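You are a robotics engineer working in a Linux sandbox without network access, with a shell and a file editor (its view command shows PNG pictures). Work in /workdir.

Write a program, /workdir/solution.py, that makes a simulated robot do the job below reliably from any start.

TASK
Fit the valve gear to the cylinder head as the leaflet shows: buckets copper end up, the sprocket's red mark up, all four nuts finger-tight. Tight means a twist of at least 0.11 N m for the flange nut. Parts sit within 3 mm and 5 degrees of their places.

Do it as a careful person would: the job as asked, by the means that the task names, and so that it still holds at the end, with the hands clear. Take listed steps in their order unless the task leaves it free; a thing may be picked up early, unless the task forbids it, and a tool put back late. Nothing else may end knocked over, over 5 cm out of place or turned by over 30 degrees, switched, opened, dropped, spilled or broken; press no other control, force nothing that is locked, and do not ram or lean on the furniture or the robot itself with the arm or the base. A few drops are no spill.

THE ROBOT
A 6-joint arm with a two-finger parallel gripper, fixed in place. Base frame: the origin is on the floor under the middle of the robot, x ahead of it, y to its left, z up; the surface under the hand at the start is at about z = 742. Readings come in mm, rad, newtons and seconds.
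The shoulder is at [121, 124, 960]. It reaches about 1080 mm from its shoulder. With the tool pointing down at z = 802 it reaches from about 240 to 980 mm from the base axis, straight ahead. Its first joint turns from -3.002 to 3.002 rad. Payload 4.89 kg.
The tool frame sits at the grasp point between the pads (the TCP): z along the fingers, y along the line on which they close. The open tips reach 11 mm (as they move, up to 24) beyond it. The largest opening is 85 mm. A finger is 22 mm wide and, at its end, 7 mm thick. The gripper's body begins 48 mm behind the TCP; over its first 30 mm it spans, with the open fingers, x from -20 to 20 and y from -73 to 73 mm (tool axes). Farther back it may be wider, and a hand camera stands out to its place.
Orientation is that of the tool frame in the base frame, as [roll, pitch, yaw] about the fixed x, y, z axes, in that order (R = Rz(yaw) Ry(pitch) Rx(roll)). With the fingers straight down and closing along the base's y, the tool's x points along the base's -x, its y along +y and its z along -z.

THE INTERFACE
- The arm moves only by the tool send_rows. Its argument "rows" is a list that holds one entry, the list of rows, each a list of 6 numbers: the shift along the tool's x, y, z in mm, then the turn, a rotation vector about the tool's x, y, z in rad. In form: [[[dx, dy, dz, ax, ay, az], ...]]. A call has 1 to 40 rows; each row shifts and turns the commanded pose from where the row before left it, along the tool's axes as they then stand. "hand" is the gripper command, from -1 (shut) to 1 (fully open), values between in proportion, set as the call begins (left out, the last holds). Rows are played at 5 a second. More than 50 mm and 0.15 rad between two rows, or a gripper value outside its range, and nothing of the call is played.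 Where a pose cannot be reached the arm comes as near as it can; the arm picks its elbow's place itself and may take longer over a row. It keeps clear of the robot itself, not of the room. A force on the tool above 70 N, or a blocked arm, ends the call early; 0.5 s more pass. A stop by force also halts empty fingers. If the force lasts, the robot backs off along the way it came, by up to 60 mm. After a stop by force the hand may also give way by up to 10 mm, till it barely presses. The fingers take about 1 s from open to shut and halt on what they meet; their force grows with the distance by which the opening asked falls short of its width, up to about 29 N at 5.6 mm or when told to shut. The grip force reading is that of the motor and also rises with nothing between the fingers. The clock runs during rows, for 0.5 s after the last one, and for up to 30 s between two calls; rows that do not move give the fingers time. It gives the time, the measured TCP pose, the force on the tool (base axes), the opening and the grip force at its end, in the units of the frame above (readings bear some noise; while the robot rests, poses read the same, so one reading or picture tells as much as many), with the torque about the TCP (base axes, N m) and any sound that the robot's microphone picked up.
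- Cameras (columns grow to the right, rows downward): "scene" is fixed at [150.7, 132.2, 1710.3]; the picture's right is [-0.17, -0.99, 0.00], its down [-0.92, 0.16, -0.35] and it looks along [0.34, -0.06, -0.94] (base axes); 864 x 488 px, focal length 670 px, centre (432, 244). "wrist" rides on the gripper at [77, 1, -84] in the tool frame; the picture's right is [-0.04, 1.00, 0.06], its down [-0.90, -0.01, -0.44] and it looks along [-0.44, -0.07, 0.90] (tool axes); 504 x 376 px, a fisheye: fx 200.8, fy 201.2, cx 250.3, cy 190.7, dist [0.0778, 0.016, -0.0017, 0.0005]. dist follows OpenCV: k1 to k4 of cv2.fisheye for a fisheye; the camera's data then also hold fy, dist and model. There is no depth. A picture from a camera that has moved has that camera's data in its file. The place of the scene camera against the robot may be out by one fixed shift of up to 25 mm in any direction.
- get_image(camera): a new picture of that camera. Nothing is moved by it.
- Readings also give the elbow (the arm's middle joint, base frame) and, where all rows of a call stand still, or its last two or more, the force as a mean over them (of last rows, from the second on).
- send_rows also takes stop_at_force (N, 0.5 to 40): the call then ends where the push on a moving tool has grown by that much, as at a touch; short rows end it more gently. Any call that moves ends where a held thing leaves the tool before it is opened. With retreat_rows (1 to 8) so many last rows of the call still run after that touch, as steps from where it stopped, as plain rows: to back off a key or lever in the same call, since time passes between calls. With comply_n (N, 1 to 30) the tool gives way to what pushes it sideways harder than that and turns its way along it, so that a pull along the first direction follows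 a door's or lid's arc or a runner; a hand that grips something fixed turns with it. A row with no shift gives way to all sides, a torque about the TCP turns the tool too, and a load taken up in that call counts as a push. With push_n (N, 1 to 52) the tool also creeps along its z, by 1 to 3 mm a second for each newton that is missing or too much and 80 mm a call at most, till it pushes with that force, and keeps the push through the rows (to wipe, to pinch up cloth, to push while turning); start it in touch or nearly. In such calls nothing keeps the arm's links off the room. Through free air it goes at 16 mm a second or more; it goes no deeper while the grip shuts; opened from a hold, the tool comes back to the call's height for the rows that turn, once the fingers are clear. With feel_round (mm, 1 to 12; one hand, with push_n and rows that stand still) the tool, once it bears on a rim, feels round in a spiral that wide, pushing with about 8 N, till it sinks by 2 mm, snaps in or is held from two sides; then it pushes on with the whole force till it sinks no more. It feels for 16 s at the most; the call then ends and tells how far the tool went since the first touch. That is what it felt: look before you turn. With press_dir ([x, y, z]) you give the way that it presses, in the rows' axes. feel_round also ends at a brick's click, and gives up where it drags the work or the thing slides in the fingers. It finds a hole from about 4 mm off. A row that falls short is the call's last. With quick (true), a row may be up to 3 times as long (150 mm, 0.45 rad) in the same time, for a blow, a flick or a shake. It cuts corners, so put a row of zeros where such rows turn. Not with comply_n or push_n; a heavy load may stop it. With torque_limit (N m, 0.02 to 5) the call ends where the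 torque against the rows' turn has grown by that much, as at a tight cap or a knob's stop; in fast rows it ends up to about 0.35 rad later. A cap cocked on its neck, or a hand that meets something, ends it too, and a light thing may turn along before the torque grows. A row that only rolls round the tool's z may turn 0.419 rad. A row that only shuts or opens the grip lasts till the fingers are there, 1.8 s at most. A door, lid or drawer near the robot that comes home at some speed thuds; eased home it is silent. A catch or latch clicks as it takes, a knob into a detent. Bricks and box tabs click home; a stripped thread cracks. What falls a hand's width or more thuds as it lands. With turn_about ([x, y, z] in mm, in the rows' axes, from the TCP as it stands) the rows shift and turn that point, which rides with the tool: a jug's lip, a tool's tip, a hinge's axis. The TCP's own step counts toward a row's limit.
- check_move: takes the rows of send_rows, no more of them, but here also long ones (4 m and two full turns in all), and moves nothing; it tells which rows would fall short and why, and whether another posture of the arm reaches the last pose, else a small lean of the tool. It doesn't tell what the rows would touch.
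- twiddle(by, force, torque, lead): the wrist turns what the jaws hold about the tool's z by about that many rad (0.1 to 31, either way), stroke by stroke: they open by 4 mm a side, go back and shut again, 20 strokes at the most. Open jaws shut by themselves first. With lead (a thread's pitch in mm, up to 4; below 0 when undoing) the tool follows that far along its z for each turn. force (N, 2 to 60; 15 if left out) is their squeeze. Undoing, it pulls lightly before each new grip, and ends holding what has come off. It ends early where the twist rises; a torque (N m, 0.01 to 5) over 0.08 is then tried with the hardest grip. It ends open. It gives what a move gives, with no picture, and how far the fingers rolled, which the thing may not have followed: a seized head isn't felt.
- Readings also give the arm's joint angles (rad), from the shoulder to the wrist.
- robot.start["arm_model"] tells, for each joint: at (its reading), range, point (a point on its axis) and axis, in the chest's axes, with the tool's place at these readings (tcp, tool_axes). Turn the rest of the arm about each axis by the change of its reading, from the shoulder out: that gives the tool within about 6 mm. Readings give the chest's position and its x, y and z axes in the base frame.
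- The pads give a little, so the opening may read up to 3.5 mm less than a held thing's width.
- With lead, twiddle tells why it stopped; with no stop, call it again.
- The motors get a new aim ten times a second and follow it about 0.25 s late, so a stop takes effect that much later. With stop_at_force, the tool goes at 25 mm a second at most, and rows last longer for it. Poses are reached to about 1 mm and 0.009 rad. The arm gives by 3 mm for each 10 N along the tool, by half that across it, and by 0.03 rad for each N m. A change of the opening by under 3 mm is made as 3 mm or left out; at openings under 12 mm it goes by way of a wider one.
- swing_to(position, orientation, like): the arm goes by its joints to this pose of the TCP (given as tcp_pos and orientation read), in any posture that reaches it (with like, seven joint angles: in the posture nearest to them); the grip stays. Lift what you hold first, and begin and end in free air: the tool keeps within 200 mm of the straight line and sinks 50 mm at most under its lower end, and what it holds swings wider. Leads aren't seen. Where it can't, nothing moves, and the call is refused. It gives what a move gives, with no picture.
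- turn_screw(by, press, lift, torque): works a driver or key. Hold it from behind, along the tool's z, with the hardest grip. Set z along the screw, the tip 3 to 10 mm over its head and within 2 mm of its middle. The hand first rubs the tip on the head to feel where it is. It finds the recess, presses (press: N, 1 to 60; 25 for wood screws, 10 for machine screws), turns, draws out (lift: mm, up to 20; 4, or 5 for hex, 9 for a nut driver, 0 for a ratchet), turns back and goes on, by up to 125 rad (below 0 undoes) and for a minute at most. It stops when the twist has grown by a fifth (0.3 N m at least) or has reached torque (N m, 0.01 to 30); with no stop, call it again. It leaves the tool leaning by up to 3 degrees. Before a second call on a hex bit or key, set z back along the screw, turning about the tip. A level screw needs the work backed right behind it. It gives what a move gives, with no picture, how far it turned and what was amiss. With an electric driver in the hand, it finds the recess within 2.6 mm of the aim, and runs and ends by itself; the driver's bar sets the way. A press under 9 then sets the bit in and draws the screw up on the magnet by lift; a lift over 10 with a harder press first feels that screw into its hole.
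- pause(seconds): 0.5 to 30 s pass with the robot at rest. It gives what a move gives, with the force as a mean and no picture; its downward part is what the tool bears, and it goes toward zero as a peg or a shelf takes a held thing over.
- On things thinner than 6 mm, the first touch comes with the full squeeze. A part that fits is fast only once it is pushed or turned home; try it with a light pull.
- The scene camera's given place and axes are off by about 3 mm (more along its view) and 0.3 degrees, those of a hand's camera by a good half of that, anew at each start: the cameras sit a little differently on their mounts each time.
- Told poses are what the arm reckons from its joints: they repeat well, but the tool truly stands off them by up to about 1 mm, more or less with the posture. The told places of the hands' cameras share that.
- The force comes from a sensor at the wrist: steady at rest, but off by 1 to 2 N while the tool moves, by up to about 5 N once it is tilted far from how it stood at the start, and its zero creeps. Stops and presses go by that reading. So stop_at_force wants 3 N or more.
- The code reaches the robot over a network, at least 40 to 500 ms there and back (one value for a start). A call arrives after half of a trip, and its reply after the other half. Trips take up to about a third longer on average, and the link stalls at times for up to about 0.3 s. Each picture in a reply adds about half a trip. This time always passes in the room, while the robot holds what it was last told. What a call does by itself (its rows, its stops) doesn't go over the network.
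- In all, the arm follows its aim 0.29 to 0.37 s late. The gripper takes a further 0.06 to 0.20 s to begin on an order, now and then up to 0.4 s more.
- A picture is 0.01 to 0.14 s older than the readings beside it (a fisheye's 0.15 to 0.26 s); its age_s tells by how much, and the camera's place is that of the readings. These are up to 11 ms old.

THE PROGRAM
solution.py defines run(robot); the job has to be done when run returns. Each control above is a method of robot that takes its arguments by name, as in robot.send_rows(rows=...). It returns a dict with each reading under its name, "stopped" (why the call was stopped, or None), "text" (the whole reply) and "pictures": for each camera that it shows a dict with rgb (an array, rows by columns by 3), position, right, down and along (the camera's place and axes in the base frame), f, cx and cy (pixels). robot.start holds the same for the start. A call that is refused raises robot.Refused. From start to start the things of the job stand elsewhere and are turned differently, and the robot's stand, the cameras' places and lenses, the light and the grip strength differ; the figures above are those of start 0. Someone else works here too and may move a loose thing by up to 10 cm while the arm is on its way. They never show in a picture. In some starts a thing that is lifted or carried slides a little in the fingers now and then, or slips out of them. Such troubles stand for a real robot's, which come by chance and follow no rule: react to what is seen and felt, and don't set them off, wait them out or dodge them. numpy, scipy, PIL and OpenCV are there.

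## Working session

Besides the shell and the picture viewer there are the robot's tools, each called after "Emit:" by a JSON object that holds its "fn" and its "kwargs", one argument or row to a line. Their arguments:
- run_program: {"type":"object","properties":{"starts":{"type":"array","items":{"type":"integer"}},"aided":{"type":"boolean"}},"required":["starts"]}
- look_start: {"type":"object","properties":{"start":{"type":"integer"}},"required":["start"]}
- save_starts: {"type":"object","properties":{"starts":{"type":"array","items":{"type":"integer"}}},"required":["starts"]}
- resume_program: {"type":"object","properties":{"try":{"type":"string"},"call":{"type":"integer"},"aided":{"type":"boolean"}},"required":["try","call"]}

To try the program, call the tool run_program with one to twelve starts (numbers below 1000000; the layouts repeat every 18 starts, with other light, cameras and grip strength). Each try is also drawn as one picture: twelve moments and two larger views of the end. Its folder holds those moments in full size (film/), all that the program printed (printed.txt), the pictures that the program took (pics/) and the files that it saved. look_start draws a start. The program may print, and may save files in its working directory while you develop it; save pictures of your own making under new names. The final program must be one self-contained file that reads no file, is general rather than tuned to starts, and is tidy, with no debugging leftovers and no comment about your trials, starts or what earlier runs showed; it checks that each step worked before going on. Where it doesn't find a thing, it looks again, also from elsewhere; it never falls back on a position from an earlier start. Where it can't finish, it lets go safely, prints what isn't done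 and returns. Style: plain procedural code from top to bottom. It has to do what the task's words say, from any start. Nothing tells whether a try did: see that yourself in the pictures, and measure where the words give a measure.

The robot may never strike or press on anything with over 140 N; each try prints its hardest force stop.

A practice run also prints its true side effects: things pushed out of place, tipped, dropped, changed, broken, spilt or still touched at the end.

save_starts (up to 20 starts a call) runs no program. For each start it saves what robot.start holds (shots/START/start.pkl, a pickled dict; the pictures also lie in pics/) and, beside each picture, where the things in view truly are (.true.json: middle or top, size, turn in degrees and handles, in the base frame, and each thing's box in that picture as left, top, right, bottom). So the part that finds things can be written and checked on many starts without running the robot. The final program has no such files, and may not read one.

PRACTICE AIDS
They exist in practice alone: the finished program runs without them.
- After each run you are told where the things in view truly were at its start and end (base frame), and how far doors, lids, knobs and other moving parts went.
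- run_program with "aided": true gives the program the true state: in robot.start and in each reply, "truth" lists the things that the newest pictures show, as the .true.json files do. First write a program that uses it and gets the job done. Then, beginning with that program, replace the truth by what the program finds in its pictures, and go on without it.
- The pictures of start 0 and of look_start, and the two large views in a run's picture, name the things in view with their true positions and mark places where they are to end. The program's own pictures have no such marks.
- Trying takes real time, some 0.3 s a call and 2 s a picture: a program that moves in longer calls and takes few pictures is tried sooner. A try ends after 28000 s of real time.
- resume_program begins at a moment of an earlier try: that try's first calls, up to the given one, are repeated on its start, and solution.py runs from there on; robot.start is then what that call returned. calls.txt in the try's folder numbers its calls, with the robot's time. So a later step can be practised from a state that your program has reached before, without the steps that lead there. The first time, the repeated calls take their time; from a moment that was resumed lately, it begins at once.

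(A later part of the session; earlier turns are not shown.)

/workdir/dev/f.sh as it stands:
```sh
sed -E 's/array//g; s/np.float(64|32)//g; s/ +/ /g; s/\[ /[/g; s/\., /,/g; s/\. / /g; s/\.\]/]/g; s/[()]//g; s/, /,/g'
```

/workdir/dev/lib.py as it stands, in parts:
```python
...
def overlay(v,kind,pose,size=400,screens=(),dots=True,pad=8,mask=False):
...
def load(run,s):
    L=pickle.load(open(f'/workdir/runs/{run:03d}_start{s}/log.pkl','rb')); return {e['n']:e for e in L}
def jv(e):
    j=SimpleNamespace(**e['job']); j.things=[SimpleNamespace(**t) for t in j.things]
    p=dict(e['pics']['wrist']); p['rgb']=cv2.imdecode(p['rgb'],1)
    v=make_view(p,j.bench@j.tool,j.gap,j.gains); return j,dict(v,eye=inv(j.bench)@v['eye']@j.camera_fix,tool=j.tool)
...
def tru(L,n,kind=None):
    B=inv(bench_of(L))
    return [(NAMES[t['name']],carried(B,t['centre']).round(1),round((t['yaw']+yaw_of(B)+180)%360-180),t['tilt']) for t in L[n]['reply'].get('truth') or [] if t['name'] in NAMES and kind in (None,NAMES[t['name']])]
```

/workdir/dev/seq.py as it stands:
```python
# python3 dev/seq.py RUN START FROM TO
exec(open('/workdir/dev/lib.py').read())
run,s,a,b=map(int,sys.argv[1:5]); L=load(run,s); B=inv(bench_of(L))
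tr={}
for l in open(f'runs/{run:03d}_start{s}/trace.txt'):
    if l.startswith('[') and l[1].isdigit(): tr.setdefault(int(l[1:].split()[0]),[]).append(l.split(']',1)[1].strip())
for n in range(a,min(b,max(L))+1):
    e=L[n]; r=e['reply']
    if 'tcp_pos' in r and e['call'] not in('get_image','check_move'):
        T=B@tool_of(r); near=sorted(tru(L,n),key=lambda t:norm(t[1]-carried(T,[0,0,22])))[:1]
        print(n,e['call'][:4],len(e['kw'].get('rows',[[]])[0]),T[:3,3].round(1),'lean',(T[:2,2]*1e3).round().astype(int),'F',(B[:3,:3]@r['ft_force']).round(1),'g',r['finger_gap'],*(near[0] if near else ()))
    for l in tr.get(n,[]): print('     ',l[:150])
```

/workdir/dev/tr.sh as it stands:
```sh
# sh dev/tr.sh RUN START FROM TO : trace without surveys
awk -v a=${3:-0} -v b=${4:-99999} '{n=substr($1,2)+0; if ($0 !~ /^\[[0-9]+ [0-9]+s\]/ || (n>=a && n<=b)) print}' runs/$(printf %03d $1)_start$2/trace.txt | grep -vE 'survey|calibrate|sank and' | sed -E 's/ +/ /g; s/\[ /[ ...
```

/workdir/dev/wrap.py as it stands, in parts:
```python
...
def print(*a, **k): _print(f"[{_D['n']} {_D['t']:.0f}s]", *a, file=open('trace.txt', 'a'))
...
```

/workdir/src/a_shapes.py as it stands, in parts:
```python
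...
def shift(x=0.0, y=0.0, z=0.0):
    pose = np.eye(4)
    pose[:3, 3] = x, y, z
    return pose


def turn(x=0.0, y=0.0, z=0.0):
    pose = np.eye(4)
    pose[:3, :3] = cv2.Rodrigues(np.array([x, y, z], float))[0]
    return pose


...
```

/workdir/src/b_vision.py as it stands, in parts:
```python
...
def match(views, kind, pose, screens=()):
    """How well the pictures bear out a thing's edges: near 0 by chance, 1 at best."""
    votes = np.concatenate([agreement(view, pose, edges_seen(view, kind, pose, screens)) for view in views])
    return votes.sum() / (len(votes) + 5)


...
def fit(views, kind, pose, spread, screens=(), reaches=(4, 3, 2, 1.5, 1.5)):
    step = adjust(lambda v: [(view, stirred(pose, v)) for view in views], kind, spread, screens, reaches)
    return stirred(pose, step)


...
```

```bash
cd /workdir && sh dev/tr.sh 19 42 260 680 | grep -vE 'nothing' | cut -c1-150; echo; sh dev/tr.sh 19 37 260 640 | grep -vE 'nothing' | cut -c1-130; cat > dev/q2.py <<'E'
exec(open('/workdir/dev/lib.py').read())
for s,n0 in ((42,260),(44,349),(100,210)):
    L=load(19,s); last=None
    for n in L:
        if n>=n0:
            t=tru(L,n,'pipe')
            if t and (last is None or norm(t[0][1]-last)>12): print(s,n,t[0][1:]); last=t[0][1]
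E
python3 dev/q2.py | sh dev/f.sh
```

```text
[260] Trying again: TEST DROP pipe [2 42 111]
[341] Trying again: no pipe is to be seen
[488] Trying again: no pipe is to be seen
[550] examine pipe [-11 -113 -37] -> [-10.8 -84.7 -42.7] [85.8 8.5 -16.7] 0.99
[550] examine TRUE [-10 -85.6 -42.8] 86
[551] plan pipe direct False cost 121 w 46 take [-9.8 -90.2 -25.6 0.5 0 -0.3] give [-205.6 -128.2 -12.1 -1 0 0] room 0.4
[563] pick pipe at [-11.1 -85 -42.3] held [5.07 -0.24 20.04] gap 45.4
[565] held_now pipe d [-0.8 0.03 1.6] turn [-0.2 0.7 1.7]
[600] held_now pipe d [-0.37 0.28 0.08] turn [-0.1 -0.9 0.2]
[623] examine pipe [-206 -145 -18] -> [-205.3 -143.6 -18.7] [-4.4 -0.4 0.2] 0.95
[623] examine TRUE [-204.8 -142.8 -17.6] 3
[624] plan pipe direct True cost 3 w 12 take [-205.5 -140.6 20.1 -0.1 0 1.6] give [0 44.3 54 0 0 1.6] room 20.0
[632] pick pipe at [-204.9 -143.7 -18.8] held [-0.01 -0.11 39.36] gap 11.9
[634] held_now pipe d [-0.13 -0.12 -0.02] turn [0.1 -0.1 -0]
[643] press pipe True 0.7
[645] plan camshaft direct True cost 8 w 14.6 take [-20.2 -155 -0.3 0 0 1.6] give [5 0 39 0 0 1.6] room 20.0
[653] pick camshaft at [-25.2 -155 -16.7] held [-5 -0.18 16.36] gap 14.8
[655] held_now camshaft d [0.47 0.2 -0.02] turn [0 0.1 0]
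[667] timing [-0.88 -0.63 22.43] -0.8 0.77
[667] time_camshaft TRUE [11 -0.3 23] 0
[668] plan cap direct True cost 17 w 16 take [260.7 -93.8 -20.2 0 0 -1.1] give [-50 0 59 0 0 0] room 20.0
[679] pick cap at [260.6 -94 -43] held [0.08 0.39 23.66] gap 15.8

[264] examine pipe [-270 10 -47] -> [-269.6 10.1 -43.8] [91.4 2.2 135.1] 1.02
[264] examine TRUE [-268.7 10.6 -45.8] 86
[265] plan pipe direct False cost 43 w 46 take [-264.7 15.9 -25.8 -0.5 0.4 2.3] give [-205.5 -126.8 -11.5 -1 0 0] room 20.0
[274] pick pipe at [-269.1 9 -43.9] held [5.04 0.15 19.36] gap 45.4
[276] held_now pipe d [0.95 -0.23 -1.18] turn [0.6 0.9 -0.3]
[301] held_now pipe d [0.61 -0.21 -0.39] turn [-0.1 -0.1 -0.6]
[332] held_now pipe d [-0.3 -0.14 0.92] turn [0.7 0.6 -0.3]
[366] held_now pipe d [-0.18 -0.37 1.63] turn [1 -0.4 0.3]
[402] held_now pipe d [0.29 0.05 -0.01] turn [-0.1 -0.1 -0.1]
[433] held_now pipe d [0.67 -0.2 1.74] turn [2.4 -0.7 -1.9]
[437] Trying again: the pipe does not go in
[469] examine pipe [-270 10 -44] -> [-269.6 9.9 -44.2] [89.4 4.3 136.3] 1.02
[469] examine TRUE [-268.7 10.6 -45.8] 86
[470] plan pipe direct False cost 49 w 46 take [-265.6 16 -25.7 -0.5 0.4 2.4] give [-205.5 -126.5 -11.3 -1 0 0] room 20.0
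[481] pick pipe at [-268.7 8.9 -44.5] held [4.29 -0.09 20.56] gap 45.1
[483] held_now pipe d [1.07 -0.28 -1.41] turn [1.4 -0.1 -1.9]
[514] held_now pipe d [0.65 -0.14 0.39] turn [2.3 1.4 -0.5]
[548] held_now pipe d [0.02 0 1] turn [0.1 0 0.1]
[584] held_now pipe d [0.09 -0.14 0.58] turn [-0.3 0.1 -0.5]
[616] held_now pipe d [-0.42 -0.06 -0.51] turn [0 -0.5 0.1]
[637] examine pipe [-205 -145 -19] -> [-204.8 -145.2 -19.2] [0.1 -0.3 -0] 0.96
[637] examine TRUE [-205.4 -145.5 -19.2] 0
[638] plan pipe direct True cost 4 w 12 take [-205 -145.2 19.8 0 0 1.6] give [0 44.3 54 0 0 -1.6] room 20.0
42 260 [1 ,-13.1,32 ],4,167
42 478 [-10 ,-85.6,-42.8],-17,86
42 564 [-204.9,-144.1,14.5],-2,2
42 566 [-204.9,-144.2,1.5],0,1
42 599 [-205 ,-145.6,16.5],0,1
42 601 [-204.9,-144.2,2.5],0,2
42 609 [-204.9,-144.2,-14.5],0,2
42 633 [1 ,44.3,48.9],0,1
42 635 [1 ,44.3,34.9],0,1
42 639 [1 ,44.2,15.9],-1,1
42 1086 [128.8,-41.8,-41 ],14,90
44 349 [-231 ,-57.2,-22.2],168,180
100 210 [-187.4,-178.8,-27 ],151,119
```

```bash
cd /workdir && python3 dev/seq.py 19 37 274 345 | grep -vE 'held_now|send [1-4] ' | sh dev/f.sh; python3 dev/seq.py 19 37 612 626 | grep -vE 'held_now|send [1-4] ' | sh dev/f.sh; sh dev/tr.sh 19 42 939 1130 | cut -c1-140
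```

```text
 pick pipe at [-269.1 9 -43.9] held [5.04 0.15 19.36] gap 45.4
275 send 27 [-205.6 -126 19.5] lean [-5 -830] F [0.9 -1.5 0.8] g 45.4 pipe [-205.3 -147 13.8] -177 5
277 send 6 [-205.5 -126.6 5.2] lean [-18 -819] F [0.5 -2.4 0.7] g 45.4 pipe [-206 -147.6 -1.2] -178 4
278 send 19 [-205.4 -126.5 -0.2] lean [-16 -819] F [0 -1.1 1.9] g 45.4 pipe [-206 -147.6 -6.2] -178 4
282 send 17 [-204.3 -126.5 -0.5] lean [-16 -819] F [0.2 -1.6 0.9] g 45.4 pipe [-203.9 -146.9 -6.2] -178 4
285 send 17 [-204.9 -125.9 -0.5] lean [-16 -819] F [0.4 -2.2 2 ] g 45.4 pipe [-205.3 -146.9 -6.2] -178 4
288 send 17 [-206.1 -125.9 -0.3] lean [-16 -819] F [1.2 -1.5 1.8] g 45.4 pipe [-206.7 -146.9 -6.2] -178 4
291 send 17 [-205.2 -128 -0.6] lean [-18 -819] F [1 -1.7 1 ] g 45.4 pipe [-205.3 -148.3 -6.2] -178 4
294 send 17 [-205.1 -124.4 -0.9] lean [-16 -819] F [0.7 -1.7 1.8] g 45.4 pipe [-205.3 -145.5 -6.2] -178 4
298 send 17 [-205.1 -127.9 -0.7] lean [-16 -819] F [1.1 -0.7 0.7] g 45.1 pipe [-206 -149.1 -6.2] -178 4
300 send 5 [-205.6 -126.9 19.4] lean [-6 -821] F [0.6 -1.5 -0.4] g 45.1 pipe [-206 -147.7 13.8] -178 4
302 send 6 [-205.5 -126.9 3.6] lean [-13 -821] F [0.8 -1.5 1.6] g 45.1 pipe [-206 -147.6 -2.2] -178 4
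303 send 18 [-205.4 -126.8 -0.7] lean [-13 -821] F [1 -1.8 1.9] g 45.1 pipe [-206 -147.6 -6.2] -178 4
307 send 18 [-204.2 -126.8 -0.9] lean [-13 -821] F [0.2 -1 1.6] g 45.1 pipe [-204.6 -147.6 -6.2] -178 4
311 send 17 [-205.5 -125.4 -1.1] lean [-13 -821] F [0.7 -0.9 2.2] g 45.1 pipe [-206 -146.2 -6.2] -178 4
314 send 18 [-206.2 -126.3 -0.8] lean [-13 -821] F [1.4 -1 1.3] g 45.1 pipe [-206.7 -146.9 -6.2] -178 4
319 send 17 [-205.6 -127.7 -1.1] lean [-13 -821] F [0.7 -1.5 1.2] g 45.1 pipe [-206 -149.1 -6.2] -178 4
325 send 17 [-205.7 -124.4 -1.2] lean [-13 -821] F [0.2 -1.2 1.6] g 45.1 pipe [-206.1 -144.8 -6.2] -178 4
329 send 18 [-205.7 -128.6 -1.1] lean [-13 -821] F [0.5 -1.3 1.3] g 45.1 pipe [-206 -149.1 -6.2] -178 4
331 send 5 [-205.5 -126.5 18.1] lean [-13 -821] F [0.5 -1.5 0.6] g 45.1 pipe [-206 -147.7 12.8] -178 4
333 send 6 [-205.5 -126.6 4.9] lean [-18 -815] F [0.9 -1 0.7] g 45.1 pipe [-206 -147.7 -0.2] -179 4
342 send 18 [-205.5 -125.3 -1.2] lean [-17 -815] F [0.5 -1.4 1.9] g 45.1 pipe [-206 -146.2 -6.2] -179 4
345 send 16 [-204.7 -125.9 -1 ] lean [-18 -815] F [0.4 -1 1.7] g 45.1 pipe [-205.3 -146.9 -6.2] -179 4
613 send 15 [-204.6 -126.1 -0.1] lean [-56 -819] F [0.9 -1.4 1.9] g 45.1 pipe [-206 -147.6 -6.2] -179 1
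615 send 5 [-204.3 -124.2 20.4] lean [-65 -816] F [1.1 -1.1 0.4] g 45.1 pipe [-206 -144.8 13.8] 180 0
617 send 6 [-204.6 -125.1 6.7] lean [-56 -817] F [0.5 -1.9 0.8] g 45.1 pipe [-206 -146.2 -0.2] -179 0
618 send 19 [-204.3 -124.8 -1.6] lean [-55 -817] F [0.2 -2 0.9] g 45.1 pipe [-205.4 -145.5 -8.2] -179 1
623 send 15 [-203.6 -124.7 -11.9] lean [-61 -817] F [-0.1 -1.4 1.8] g 45.1 pipe [-205.4 -145.5 -18.2] -179 2
625 send 6 [-202.8 -125.4 18 ] lean [-59 -817] F [1.2 -1.2 -0 ] g 53.8 pipe [-205.4 -145.5 -19.2] 180 0
[939] Trying again: TEST DROP nut [21 -65 54]
[1001] examine nut [1 45 8] -> [1.3 45.1 7.2] [-179.9 0.9 -180] 0.83
[1013] examine nut [17 58 -45] -> nothing
[1026] examine nut [-21 59 -46] -> nothing
[1038] examine nut [52 298 -37] -> nothing
[1051] examine nut [94 211 -37] -> nothing
[1064] examine nut [-74 -152 -37] -> nothing
[1076] examine nut [-23 -146 -37] -> [-23.6 -143.2 -38.8] [-0.1 2.3 106.3] 0.93
[1077] plan nut direct False cost 156 w 15 take [0.9 45.1 29.2 0 0 1.6] give [220 -110 -23 0 0 -0.8] room 6.3
[1085] pick nut at [1.6 45.2 7.2] held [-0.63 0.07 21.58] gap 15.5
[1087] held_now nut d [-0.03 0.05 -1.57] turn [0 -0.1 -0]
[1104] examine nut [220 -110 -45] -> [220.9 -110.1 -43.9] [-178.9 -1 145.6] 1.07
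[1105] plan nut direct True cost 9 w 13.8 take [-23.9 -142.4 -17.3 0 0 0.3] give [-50 -24 75.5 0 0 0] room 4.6
[1115] pick nut at [-23.5 -143.3 -38.7] held [-0.32 0.06 21.95] gap 13.0
[1117] held_now nut d [0 -0.03 -0.44] turn [0 0 0]
[1126] stop: twiddle the twist at the wrist rose to the torque asked for F [0.6, 0.1, -0.5] gap 20.2
[1130] press nut True 0.5
```

```bash
cd /workdir && cat > dev/q2.py <<'E'
exec(open('/workdir/dev/lib.py').read())
import warnings; warnings.simplefilter('ignore')
L=load(19,37); ims=[]
E=[e for e in L.values() if 'pics' in e and e['n']<=264][-4:]; V=[jv(e)[1] for e in E]
p=shift(-269,10.4,-46.7)@turn(z=np.radians(135))@turn(x=1.5)
p=fit(V,'pipe',p,[3,3,.1,.001,.001,.1]); q=fit(V,'pipe',p,[3,3,4,.2,.2,.1])
def ps(p): return p[:3,3].round(1),Rotation.from_matrix(p[:3,:3]).as_euler('xyz',degrees=True).round(1),round(match(V,'pipe',p),2)
print(ps(p),ps(q))
ims=[overlay(v,'pipe',p,400) for v in V[:3]]
for n in (274,276,301):
    j,v=jv(L[n]); t=tru(L,n,'pipe')[0]; p0=p if n==274 else shift(*t[1])@turn(z=np.radians(t[2])); V=[v]
    r=fit([v],'pipe',p0,[2,2,.5,.05,.05,.05]); print(n,t,ps(r)); ims.append(overlay(v,'pipe',r,400,pad=20))
cv2.imwrite('v/a.png',np.vstack([np.hstack(ims[:3]),np.hstack(ims[3:])]))
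E
python3 dev/q2.py | sh dev/f.sh
```

```text
[-269.2,9.5,-46.6],[85.9,-0 ,137.1],0.71 [-269 ,9.5,-46.1],[85.6,-0.7,137.2],0.72
274 'pipe',[-268.7,10.6,-45.8],-45,86 [-270.4,8.9,-46.3],[86.3,-0.4,136.2],0.6
276 'pipe',[-205.3,-147 ,13.8],-177,5 [-204.8,-146.3,13.6],[3.9,1.9,-177.3],0.64
301 'pipe',[-206 ,-147.7,13.8],-178,4 [-204.9,-147.1,13.5],[2.7,1.9,-177.7],0.65
```

View /workdir/v/a.png

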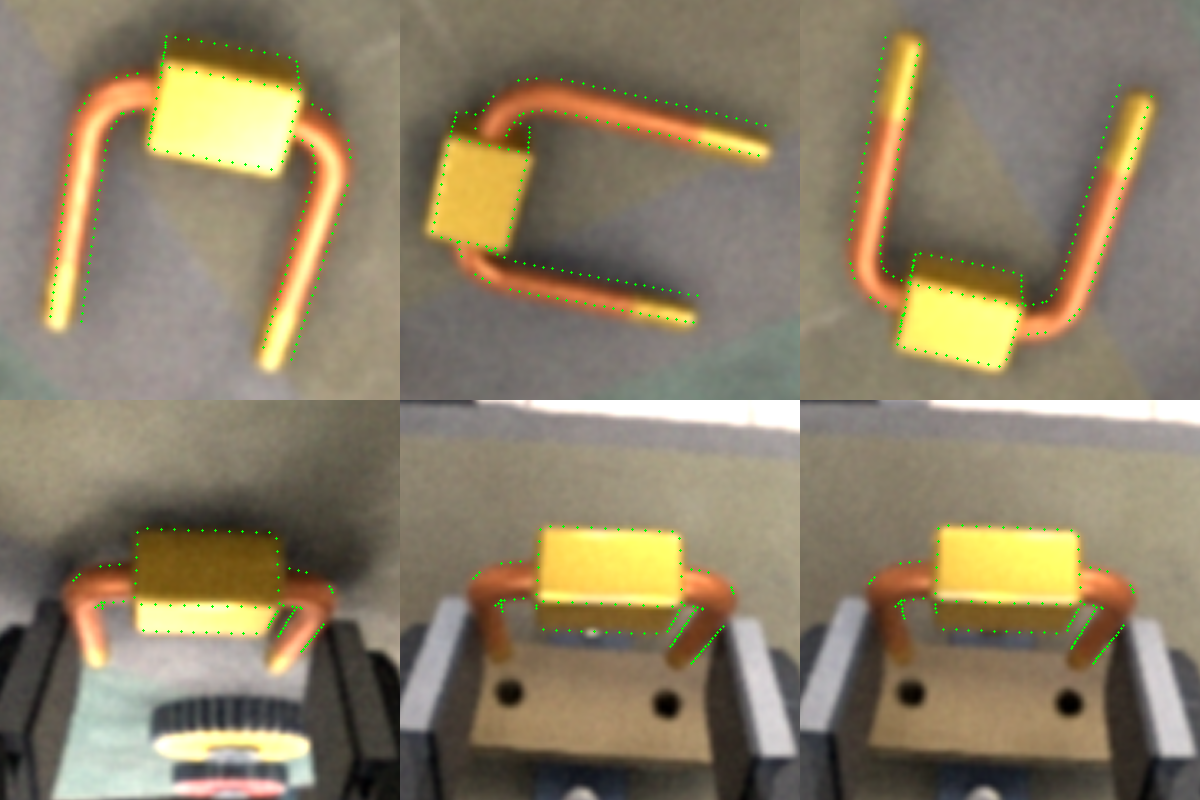

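```bash
cd /workdir && wc -l src/* && cat src/a_shapes.py src/b_vision.py
```

```text
  224 src/a_shapes.py
  245 src/b_vision.py
  150 src/c_arm.py
  314 src/d_find.py
  446 src/e_work.py
 1379 total
"""Fits the valve gear to the cylinder head: buckets, oil pipe, camshaft, caps, nuts.

Lengths are in mm and poses are 4 x 4 matrices. Once the head is found, all poses are in the
bench frame: its origin is the middle of the head's top face, x runs along the camshaft's
seat and y points away from the robot.
"""
from types import SimpleNamespace

import cv2
import numpy as np
from numpy.linalg import inv, norm
from scipy.spatial import cKDTree
from scipy.spatial.transform import Rotation

PI = np.pi
SAME = np.eye(4)
TABLE, PLATE = -52.0, -46.5


# ---------------------------------------------------------------- poses

def shift(x=0.0, y=0.0, z=0.0):
    pose = np.eye(4)
    pose[:3, 3] = x, y, z
    return pose


def turn(x=0.0, y=0.0, z=0.0):
    pose = np.eye(4)
    pose[:3, :3] = cv2.Rodrigues(np.array([x, y, z], float))[0]
    return pose


def nudge(step):
    return shift(*step[:3]) @ turn(*step[3:6])


def turn_of(pose):
    return Rotation.from_matrix(pose[:3, :3]).as_rotvec()


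def carried(pose, points):
    return np.asarray(points) @ pose[:3, :3].T + pose[:3, 3]


def unit(vectors):
    return vectors / (norm(vectors, axis=-1, keepdims=True) + 1e-9)


# ---------------------------------------------------------------- shapes
# A shape has convex solids, each a list of planes, and edge samples, each made of a point,
# a tangent and the normals of the two faces that meet there.

ALONG_X = turn(*[2 * PI / 3 / 3 ** 0.5] * 3)


def circle(radius, x=0.0, y=0.0, corners=24):
    angles = np.arange(corners) * 2 * PI / corners
    return np.c_[x + radius * np.cos(angles), y + radius * np.sin(angles)]


def oblong(x0, x1, y0, y1):
    return np.array([[x0, y0], [x1, y0], [x1, y1], [x0, y1]], float)


def mark(outline, z, facing=1):
    """The border of a hole or of a darker patch on a face that looks up or down."""
    sides = np.roll(outline, -1, 0) - outline
    ends = np.r_[0, np.cumsum(norm(sides, axis=1))]
    count = max(12, int(ends[-1] / 2))
    way = (np.arange(count) + 0.5) * ends[-1] / count
    side = np.searchsorted(ends, way) - 1
    edges = np.zeros((count, 4, 3))
    edges[:, 1, :2] = unit(sides)[side]
    edges[:, 0, :2] = outline[side] + edges[:, 1, :2] * (way - ends[side])[:, None]
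    edges[:, 0, 2] = z
    edges[:, 1] *= facing
    edges[:, 2, 2] = facing
    return {"edges": edges, "solids": []}


def prism(outline, low, high):
    """A convex, counter-clockwise outline drawn out along z."""
    up = np.array([0.0, 0.0, 1.0])
    corners = np.c_[outline, np.zeros(len(outline))]
    normals = np.cross(unit(np.roll(corners, -1, 0) - corners), up)
    rims = np.vstack([mark(outline, low, -1)["edges"], mark(outline, high)["edges"]])
    rims[:, 3] = np.cross(rims[:, 1], rims[:, 2])
    heights = np.linspace(low, high, int((high - low) / 2) + 2)[1:-1]
    posts = [[corner + z * up, up, normals[i - 1], normals[i]]
             for i, corner in enumerate(corners) for z in heights]
    planes = np.vstack([np.c_[normals, (normals * corners).sum(1)], [0, 0, 1, high], [0, 0, -1, -low]])
    return {"edges": np.vstack([rims, np.reshape(posts, (-1, 4, 3))]), "solids": [planes]}


def block(x0, x1, y0, y1, z0, z1):
    return prism(oblong(x0, x1, y0, y1), z0, z1)


def top_of(shape):
    heights = shape["edges"][:, 0, 2]
    return dict(shape, edges=shape["edges"][heights == heights.max()])


def bulk_of(shape):
    return dict(shape, edges=shape["edges"][:0])


def joined(shapes):
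    return {"edges": np.vstack([shape["edges"] for shape in shapes]),
            "solids": [solid for shape in shapes for solid in shape["solids"]]}


def posed(pose, shape):
    edges = shape["edges"] @ pose[:3, :3].T
    edges[:, 0] += pose[:3, 3]
    solids = []
    for planes in shape["solids"]:
        normals = planes[:, :3] @ pose[:3, :3].T
        solids.append(np.c_[normals, planes[:, 3] + normals @ pose[:3, 3]])
    return {"edges": edges, "solids": solids}


BORES = (-75.0, -25.0, 25.0, 75.0)
STUDS = [(x, y) for x in (-50.0, 50.0) for y in (-24.0, 24.0)]


def head_shape():
    shapes = [top_of(block(-97.2, 97.2, -41, 53.4, -46, 0)), top_of(block(-124, 124, -61.5, 61.5, TABLE, PLATE)),
              bulk_of(block(-97, 97, -53, -41, -40, -8))]
    shapes += [mark(circle(14, x), 0) for x in BORES]
    shapes += [mark(circle(3.6, x, 44.3), 0) for x in (-20, 20)]
    shapes += [bulk_of(block(x - 8, x + 8, -10, 10, 0, 15)) for x in (-50, 50)]
    for x, y in STUDS:
        shapes.append(top_of(block(x - 8, x + 8, *sorted(np.sign(y) * np.array([9.3, 33])), 0, 22)))
        shapes.append(prism(circle(3.85, x, y, 16), 20, 51))
        shapes.append(top_of(prism(circle(5.3, np.sign(x) * 115, np.sign(y) * 52.5, 12), -46, -42)))
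    return joined(shapes)


def bucket_shape():
    return joined([prism(circle(12.9, corners=32), -13.5, 13.5), mark(circle(10.6), 13.5), mark(circle(11), -13.5, -1)])


def pipe_shape():
    shapes = [block(-10.4, 10.4, -5.9, 5.9, 15, 29)]
    for side in (-1, 1):
        path = np.array([(20, -29), (20, 13.7), (17.6, 19.6), (11.5, 22), (9, 22)]) * [side, 1]
        for (x, z), (dx, dz) in zip(path, np.diff(path, axis=0)):
            tube = prism(circle(2.9, corners=16), 0, np.hypot(dx, dz))
            tube["edges"] = tube["edges"][tube["edges"][:, 1, 2] > 0]
            shapes.append(posed(shift(x, 0, z) @ turn(y=np.arctan2(dx, dz)), tube))
    return joined(shapes)


def camshaft_shape():
    lobe = np.vstack([circle(4.7, 11.2, corners=18)[[-2, -1, 0, 1, 2]], circle(11.3)[4:21]])
    shapes = [prism(circle(7.4), -89.5, 113.5), prism(circle(26), 106, 113), block(-2.7, 2.7, 10, 27.5, 105.5, 113.5)]
    shapes += [prism(circle(8.9), x - 9, x + 9) for x in (-50, 50)]
    shapes += [prism(circle(11.3), x - 1.3, x + 1.3) for x in (39.5, 60.5)]
    shapes += [posed(turn(z=nose), prism(lobe, x - 6, x + 6)) for x, nose in zip(BORES, (0.63, 2.59, 2.86, 0.46))]
    return posed(ALONG_X, joined(shapes))


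def cap_shape():
    cap = joined([block(-8, 8, -33, 33, -9, 9)]
                 + [mark(circle(4.2, 0, y), 9 * side, side) for y in (-24, 24) for side in (-1, 1)])
    points = cap["edges"][:, 0]
    arcs = posed(ALONG_X, prism(circle(9.3, 0, -9), -8, 8))["edges"]
    lips = block(-8, 8, -9.3, 9.3, -9, 0)["edges"]
    groove = np.vstack([arcs[(abs(arcs[:, 2, 0]) > 0.9) & (arcs[:, 0, 2] > -9)],
                        lips[(lips[:, 2, 2] < 0) & (lips[:, 1, 0] != 0)]]) * [[1], [1], [1], [-1]]
    return {"edges": np.vstack([cap["edges"][(abs(points[:, 1]) > 9.3) | (points[:, 2] > -8.9)], groove]),
            "solids": [block(-8, 8, y0, y1, z0, 9)["solids"][0] for y0, y1, z0 in ((-33, -9, -9), (-33, 33, 0), (9, 33, -9))]}


def nut_shape():
    return joined([prism(circle(8.3), -7, -5), prism(circle(6.7), -5.5, 7),
                   mark(circle(3.4), 7), mark(circle(3.4), -7, -1)])


def stand_shape(length, width, height, posts=()):
    """A wooden block, bolted down by two tabs."""
    shapes = [block(-length / 2, length / 2, -width / 2, width / 2, 0, height)]
    for side in (-1, 1):
        y = side * (width / 2 + 10)
        shapes += [top_of(block(-11, 11, y - 10, y + 10, 0, 3)), top_of(prism(circle(4.5, 0, y, 12), 3, 7))]
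        shapes += [block(x - 6, x + 6, 16 * side - 4, 16 * side + 4, height, 37) for x in posts]
    return joined(shapes)


def leaflet_shape():
    """The lower border of a sheet that leans back from its foot and is lighter than the bench."""
    edges = mark(oblong(-210, 210, 0, 290)[::-1], 0)["edges"]
    return posed(LEAFLET_LEAN, dict(block(-210, 210, 0, 290, -150, 0), edges=edges[edges[:, 0, 1] < 150]))


LEAFLET_LEAN = turn(x=1.105)
SHAPES = {"head": head_shape(), "bucket": bucket_shape(), "pipe": pipe_shape(), "camshaft": camshaft_shape(),
          "cap": cap_shape(), "nut": nut_shape(), "holder": stand_shape(70, 28, 16),
          "cradle": stand_shape(138, 42, 6, (-50, 50)), "leaflet": leaflet_shape()}

RED, COPPER, BRASS = 0.1, 0.72, 1.28
SPOTS = {"bucket": [(COPPER, np.c_[circle(7, corners=4), [13.5] * 4])],
         "nut": [(BRASS, np.c_[circle(5.2, corners=6), [5] * 6])],
         "pipe": [(COPPER, np.array([(x, 0, z) for x, z in ((-18, 19), (-14, 21.5), (14, 21.5), (18, 19))])),
                  (BRASS, np.c_[oblong(-6, 6, -3, 3), [25] * 4])],
         "camshaft": [(RED, np.array([(109.5, 0, 26)]))]}


def finger_reach(gap):
    return np.interp(gap, [30, 43, 66, 85], [24, 22, 17, 11])


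def hand_boxes(gap):
    """Boxes (x0, x1, y0, y1, z0, z1) round the fingers and the gripper's body, in the tool frame."""
    tip, half = finger_reach(gap), gap / 2
    boxes = [(-38, 38, -64, 64, -150, -75), (-20, 20, -half - 20, half + 20, -75, -48)]
    for thick, width, z0, z1 in ((7, 11, tip - 6, tip), (14, 11, tip - 40, tip - 6),
                                 (32, 18, tip - 62, tip - 40), (min(46, 74 - half), 20, -75, tip - 62)):
        boxes += [(-width, width, half, half + thick, z0, z1), (-width, width, -half - thick, -half, z0, z1)]
    return np.array(boxes)


# ---------------------------------------------------------------- pictures

def make_view(picture, tool=None, gap=85.0, gains=1.0):
    """A picture with its camera's pose and a mask of where it shows the room."""
    view = {key: picture[key] for key in ("f", "cx", "cy")}
    view.update(fy=picture.get("fy", picture["f"]), dist=picture.get("dist"), eye=SAME)
    rgb = np.asarray(picture["rgb"], np.float32)
    view["rgb"] = cv2.GaussianBlur(rgb, (0, 0), 0.6) * np.float32(gains * 100 / max(np.median(rgb), 10))
    eye = shift(*picture["position"])
    eye[:3, :3] = Rotation.from_matrix(np.array([picture[k] for k in ("right", "down", "along")]).T).as_matrix()
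    clear = np.zeros(rgb.shape[:2], np.uint8)
    clear[3:-3, 3:-3] = 1
    if tool is not None:
        clear *= cv2.circle(np.zeros_like(clear), (int(view["cx"]), int(view["cy"])), rgb.shape[1] // 2 - 6, 1, -1)
        view["mount"] = inv(tool) @ eye
        for box in hand_boxes(gap):
            spots = np.stack(np.meshgrid(*[np.linspace(*span, 5) for span in box.reshape(3, 2)]), -1)
            pixels = project(view, carried(inv(view["mount"]), spots.reshape(-1, 3)))
            cv2.fillConvexPoly(clear, cv2.convexHull(np.round(pixels).astype(np.int32)), 0)
    view.update(eye=eye, tool=tool, clear=clear, field=edge_field(view["rgb"]))
    return view


def project(view, points):
    q = (points - view["eye"][:3, 3]) @ view["eye"][:3, :3]
    if view["dist"] is None:
        scale = 1 / np.maximum(q[..., 2], 1)
    else:
        off = np.hypot(q[..., 0], q[..., 1]) + 1e-9
        angle = np.arctan2(off, q[..., 2])
        scale = angle * np.polyval([*view["dist"][::-1], 1], angle ** 2) / off
    return np.stack([view["cx"] + view["f"] * q[..., 0] * scale, view["cy"] + view["fy"] * q[..., 1] * scale], -1)


def sample(image, pixels, how=cv2.INTER_LINEAR):
    """The image's values at a list or a table of pixels; zero outside it."""
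    if pixels.size == 0:
        return np.zeros(pixels.shape[:-1] + image.shape[2:], image.dtype)
    if pixels.ndim == 2:
        return sample(image, pixels[None], how)[0]
    return cv2.remap(image, pixels.astype(np.float32), None, how)


def edge_field(rgb, blur=0.7):
    """Edge directions as vectors at twice their angle, of length near 1 on clear edges."""
    logs = np.log(np.maximum(rgb, 0) + 25)
    gx, gy = cv2.Scharr(logs, -1, 1, 0) / 32, cv2.Scharr(logs, -1, 0, 1) / 32
    mean = np.full((1, 3), 1 / 3)
    xx, yy, xy = [cv2.GaussianBlur(cv2.transform(p, mean), (0, 0), blur) for p in (gx * gx, gy * gy, gx * gy)]
    return np.dstack([xx - yy, 2 * xy]) / (xx + yy + 0.03 ** 2)[..., None]


def doubled(directions):
    x, y = np.moveaxis(unit(directions), -1, 0)
    return np.stack([x * x - y * y, 2 * x * y], -1)


def hidden(points, eye, solids):
    """Which points have one of the solids between them and the eye."""
    if not solids or not len(points):
        return np.zeros(len(points), bool)
    planes = np.vstack(solids)
    firsts = np.cumsum([0] + [len(solid) for solid in solids[:-1]])
    room = planes[:, 3] - 0.15 - points @ planes[:, :3].T
    rate = (eye - points) @ planes[:, :3].T + 1e-9
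    enter = np.maximum.reduceat(np.where(rate < 0, room / rate, 0), firsts, 1)
    leave = np.minimum.reduceat(np.where(rate > 0, room / rate, 1), firsts, 1)
    return (np.maximum(enter, 0) < np.minimum(leave, 1)).any(1)


def edges_facing(kind, pose, eye):
    """The edges, in the thing's own frame, that show from the eye."""
    edges = SHAPES[kind]["edges"]
    eye = carried(inv(pose), eye)
    front = np.einsum("nk,nfk->nf", eye - edges[:, 0], edges[:, 2:]) > 0
    sharp = (edges[:, 2] * edges[:, 3]).sum(1) < 0.7
    end_on = abs((unit(eye - edges[:, 0]) * edges[:, 1]).sum(1)) > 0.95
    edges = edges[front.any(1) & (sharp | ~front.all(1)) & ~end_on]
    return edges[~hidden(edges[:, 0], eye, SHAPES[kind]["solids"])]


def edges_seen(view, kind, pose, screens):
    edges = edges_facing(kind, pose, view["eye"][:3, 3])
    points = carried(pose, edges[:, 0])
    clear = sample(view["clear"], project(view, points), cv2.INTER_NEAREST) > 0
    return edges[clear & ~hidden(points, view["eye"][:3, 3], screens)]


def edge_pixels(view, pose, edges):
    """Where edges lie in a picture, and the directions across them."""
    pixels = project(view, carried(pose, edges[:, 0]))
    along = project(view, carried(pose, edges[:, 0] + 0.2 * edges[:, 1])) - pixels
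    return pixels, unit(along[:, ::-1] * [1, -1])


def agreement(view, pose, edges):
    pixels, across = edge_pixels(view, pose, edges)
    votes = (sample(view["field"], pixels) * doubled(across)).sum(1)
    inside, outside = [sample(view["rgb"], pixels + side * across)[:, 1:].sum(1) for side in (0.5, -0.5)]
    return np.where((inside > 1.15 * outside) & ~edges[:, 3].any(1), -abs(votes), votes)


def match(views, kind, pose, screens=()):
    """How well the pictures bear out a thing's edges: near 0 by chance, 1 at best."""
    votes = np.concatenate([agreement(view, pose, edges_seen(view, kind, pose, screens)) for view in views])
    return votes.sum() / (len(votes) + 5)


def tints(rgb):
    """Colours as complex numbers: how much redder than green, and how much greener than blue."""
    logs = np.log(np.maximum(rgb, 0) + 10)
    return logs[..., 0] - logs[..., 1] + 1j * (logs[..., 1] - logs[..., 2])


def likeness(rgb, hue):
    tint = tints(rgb)
    return np.minimum(abs(tint) / 0.65, 1) ** 2 * np.exp(-((np.angle(tint) - hue) / 0.3) ** 2)


def colour_match(views, kind, pose):
    """How well a thing's coloured spots show their colours, each in its best picture."""
    if kind not in SPOTS:
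        return 0.7
    return np.mean([np.max([likeness(sample(view["rgb"], project(view, carried(pose, spots))), hue)
                            for view in views], 0).mean() for hue, spots in SPOTS[kind]])


def trace(view, pose, edges, reach):
    """Pairs edge points with the strongest step in the picture within reach pixels."""
    pixels, across = edge_pixels(view, pose, edges)
    offsets = np.arange(-reach - 1, reach + 1.01, 0.25)
    values = sample(view["rgb"], pixels[:, None] + offsets[:, None] * across[:, None], cv2.INTER_CUBIC)
    changes, offsets = values[:, 4:] - values[:, :-4], offsets[3:-3]
    is_mark = ~edges[:, 3].any(1)
    steps = norm(changes, axis=2) * ~(is_mark[:, None] & (changes[..., 1:].sum(2) > 0))
    before, here, after = steps[:, :-2], steps[:, 1:-1], steps[:, 2:]
    peaks = np.sqrt(here) * ((here >= before) & (here >= after) & (here > 5)) / (1 + (offsets / reach) ** 2)
    found = peaks.max(1) > 0
    at = np.arange(len(edges)), peaks.argmax(1)
    fine = 0.125 * (before[at] - after[at]) / np.minimum(before[at] - 2 * here[at] + after[at], -1e-6)
    pixels = pixels + (offsets[at[1]] + fine)[:, None] * across
    return edges[found, 0], pixels[found], across[found]


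def misfit(view, pose, traced):
    points, pixels, across = traced
    return ((project(view, carried(pose, points)) - pixels) * across).sum(1)


def adjust(arrange, kind, spread, screens=(), reaches=(4, 3, 2, 1.5, 1.5)):
    """The numbers for which arrange(numbers), a list of (view, pose), fits the pictures best.

    spread tells how far from zero each number is likely to be; where it is zero, the number stays.
    """
    basis = np.diag(np.array(spread, float))[np.nonzero(spread)]
    values = np.zeros(len(basis))
    for stage, reach in enumerate(reaches):
        pairs = arrange(values @ basis)
        if stage % 3 == 0:
            edges = [edges_seen(view, kind, pose, screens) for view, pose in pairs]
        traces = [trace(view, pose, seen, reach) for (view, pose), seen in zip(pairs, edges)]
        errors = np.array([np.concatenate([misfit(*pair, traced) for pair, traced in zip(arrange(v @ basis), traces)])
                           for v in [values, *(values + 0.001 * np.eye(len(basis)))]])
        slopes = (errors[1:] - errors[0]) / 0.001
        step = np.zeros(len(basis))
        for _ in range(8):
            weighted = slopes / (1 + ((errors[0] + step @ slopes) / (reach / 4)) ** 2)
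            step = -np.linalg.solve(weighted @ slopes.T + np.eye(len(basis)), weighted @ errors[0] + values)
        values += step
    return values @ basis


def stirred(pose, step):
    """The pose shifted along, and turned in place about, the axes of the frame that it is given in."""
    return shift(*pose[:3, 3]) @ nudge(step) @ shift(*-pose[:3, 3]) @ pose


def fit(views, kind, pose, spread, screens=(), reaches=(4, 3, 2, 1.5, 1.5)):
    step = adjust(lambda v: [(view, stirred(pose, v)) for view in views], kind, spread, screens, reaches)
    return stirred(pose, step)


def level_grid(area, cell, z):
    x, y = np.meshgrid(np.arange(area[0], area[1], cell), np.arange(area[2], area[3], cell))
    return np.dstack([x, y, np.full_like(x, z, float)])


def from_above(views, area, cell, z, work=np.copy):
    """A map of the level z; each cell comes from the picture that looks most squarely down on it."""
    grid = level_grid(area, cell, z)
    chart, best = None, np.full(grid.shape[:2], np.inf)
    for view in views:
        pixels = project(view, grid)
        layer = work(cv2.remap(view["rgb"], pixels.astype(np.float32), None, cv2.INTER_LINEAR,
                               borderMode=cv2.BORDER_REPLICATE))
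        chart = np.zeros_like(layer) if chart is None else chart
        slant = np.hypot(grid[..., 0] - view["eye"][0, 3], grid[..., 1] - view["eye"][1, 3])
        better = (slant < best) & (sample(view["clear"], pixels, cv2.INTER_NEAREST) > 0)
        chart[better], best[better] = layer[better], slant[better]
    return chart


def sweep(views, kind, rest, area, count, headings=(0, 2 * PI), cell=1.5):
    """The likeliest poses of a thing that lies like rest, anywhere in the area, turned any way."""
    edges = edges_facing(kind, rest, rest[:3, 3] + [0.1, 0.1, 400])
    edges = edges[np.random.default_rng(0).permutation(len(edges))[:200]]
    points = carried(rest, edges[:, 0])
    wanted = doubled(edges[:, 1] @ rest[:2, :3].T) @ [-1, 1j]
    radius = norm(points[:, :2], axis=1).max() + 3
    margin = int(radius / cell) + 2
    wide = np.array(area) + margin * cell * np.array([-1, 1, -1, 1])
    layer = np.unique(np.round((points[:, 2].max() - points[:, 2]) / (4 * cell)), return_inverse=True)[1]
    charts = [from_above(views, wide, cell, points[layer == i, 2].mean(), edge_field).view(np.complex64)[..., 0]
              for i in range(layer.max() + 1)]
    busy = cv2.dilate(abs(charts[np.bincount(layer).argmax()]), np.ones((int(30 / cell),) * 2)) > 0.6
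    row, column = np.nonzero(busy[margin:-margin, margin:-margin])
    for hue, spots in SPOTS.get(kind, ()):
        spots = carried(rest, spots)
        points = np.vstack([spots, points])
        wanted = np.r_[[4.0] * len(spots), wanted]
        layer = np.r_[[len(charts)] * len(spots), layer]
        charts.append(likeness(from_above(views, wide, cell, spots[:, 2].mean()), hue))
    turning = 2 * (np.arange(len(points)) >= len(points) - len(edges))
    columns, charts, found = busy.shape[1], np.array(charts, np.complex64).ravel(), []
    for heading in np.linspace(*headings, int(np.ptp(headings) * radius / (2.5 * cell)) + 1, endpoint=False):
        offsets = np.round(carried(turn(z=heading), points)[:, :2] / cell).astype(int) @ [1, columns] + layer * busy.size
        weights = (wanted * np.exp(-1j * turning * heading)).astype(np.complex64)
        cells = (row + margin) * columns + column + margin
        scores = np.zeros(len(cells), np.float32)
        for i, (offset, weight) in enumerate(zip(offsets, weights)):
            scores += (charts[cells + offset] * weight).real
            if i % 32 == 31 and len(cells) > 200 * count:
                keep = np.argpartition(-scores, len(cells) // 8)[:len(cells) // 8]
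                cells, scores = cells[keep], scores[keep]
        found.append(np.c_[scores, wide[0] + cells % columns * cell, wide[2] + cells // columns * cell,
                           np.full(len(cells), heading)])
    found, poses = np.vstack(found), []
    while len(found) and len(poses) < count:
        _, x, y, heading = found[found[:, 0].argmax()]
        poses.append(shift(x, y) @ turn(z=heading) @ rest)
        other_way = (np.cos(found[:, 3] - heading) < 0.5) & (np.ptp(headings) > 4)
        found = found[(np.hypot(found[:, 1] - x, found[:, 2] - y) > 7 * cell) | other_way]
    return poses
```

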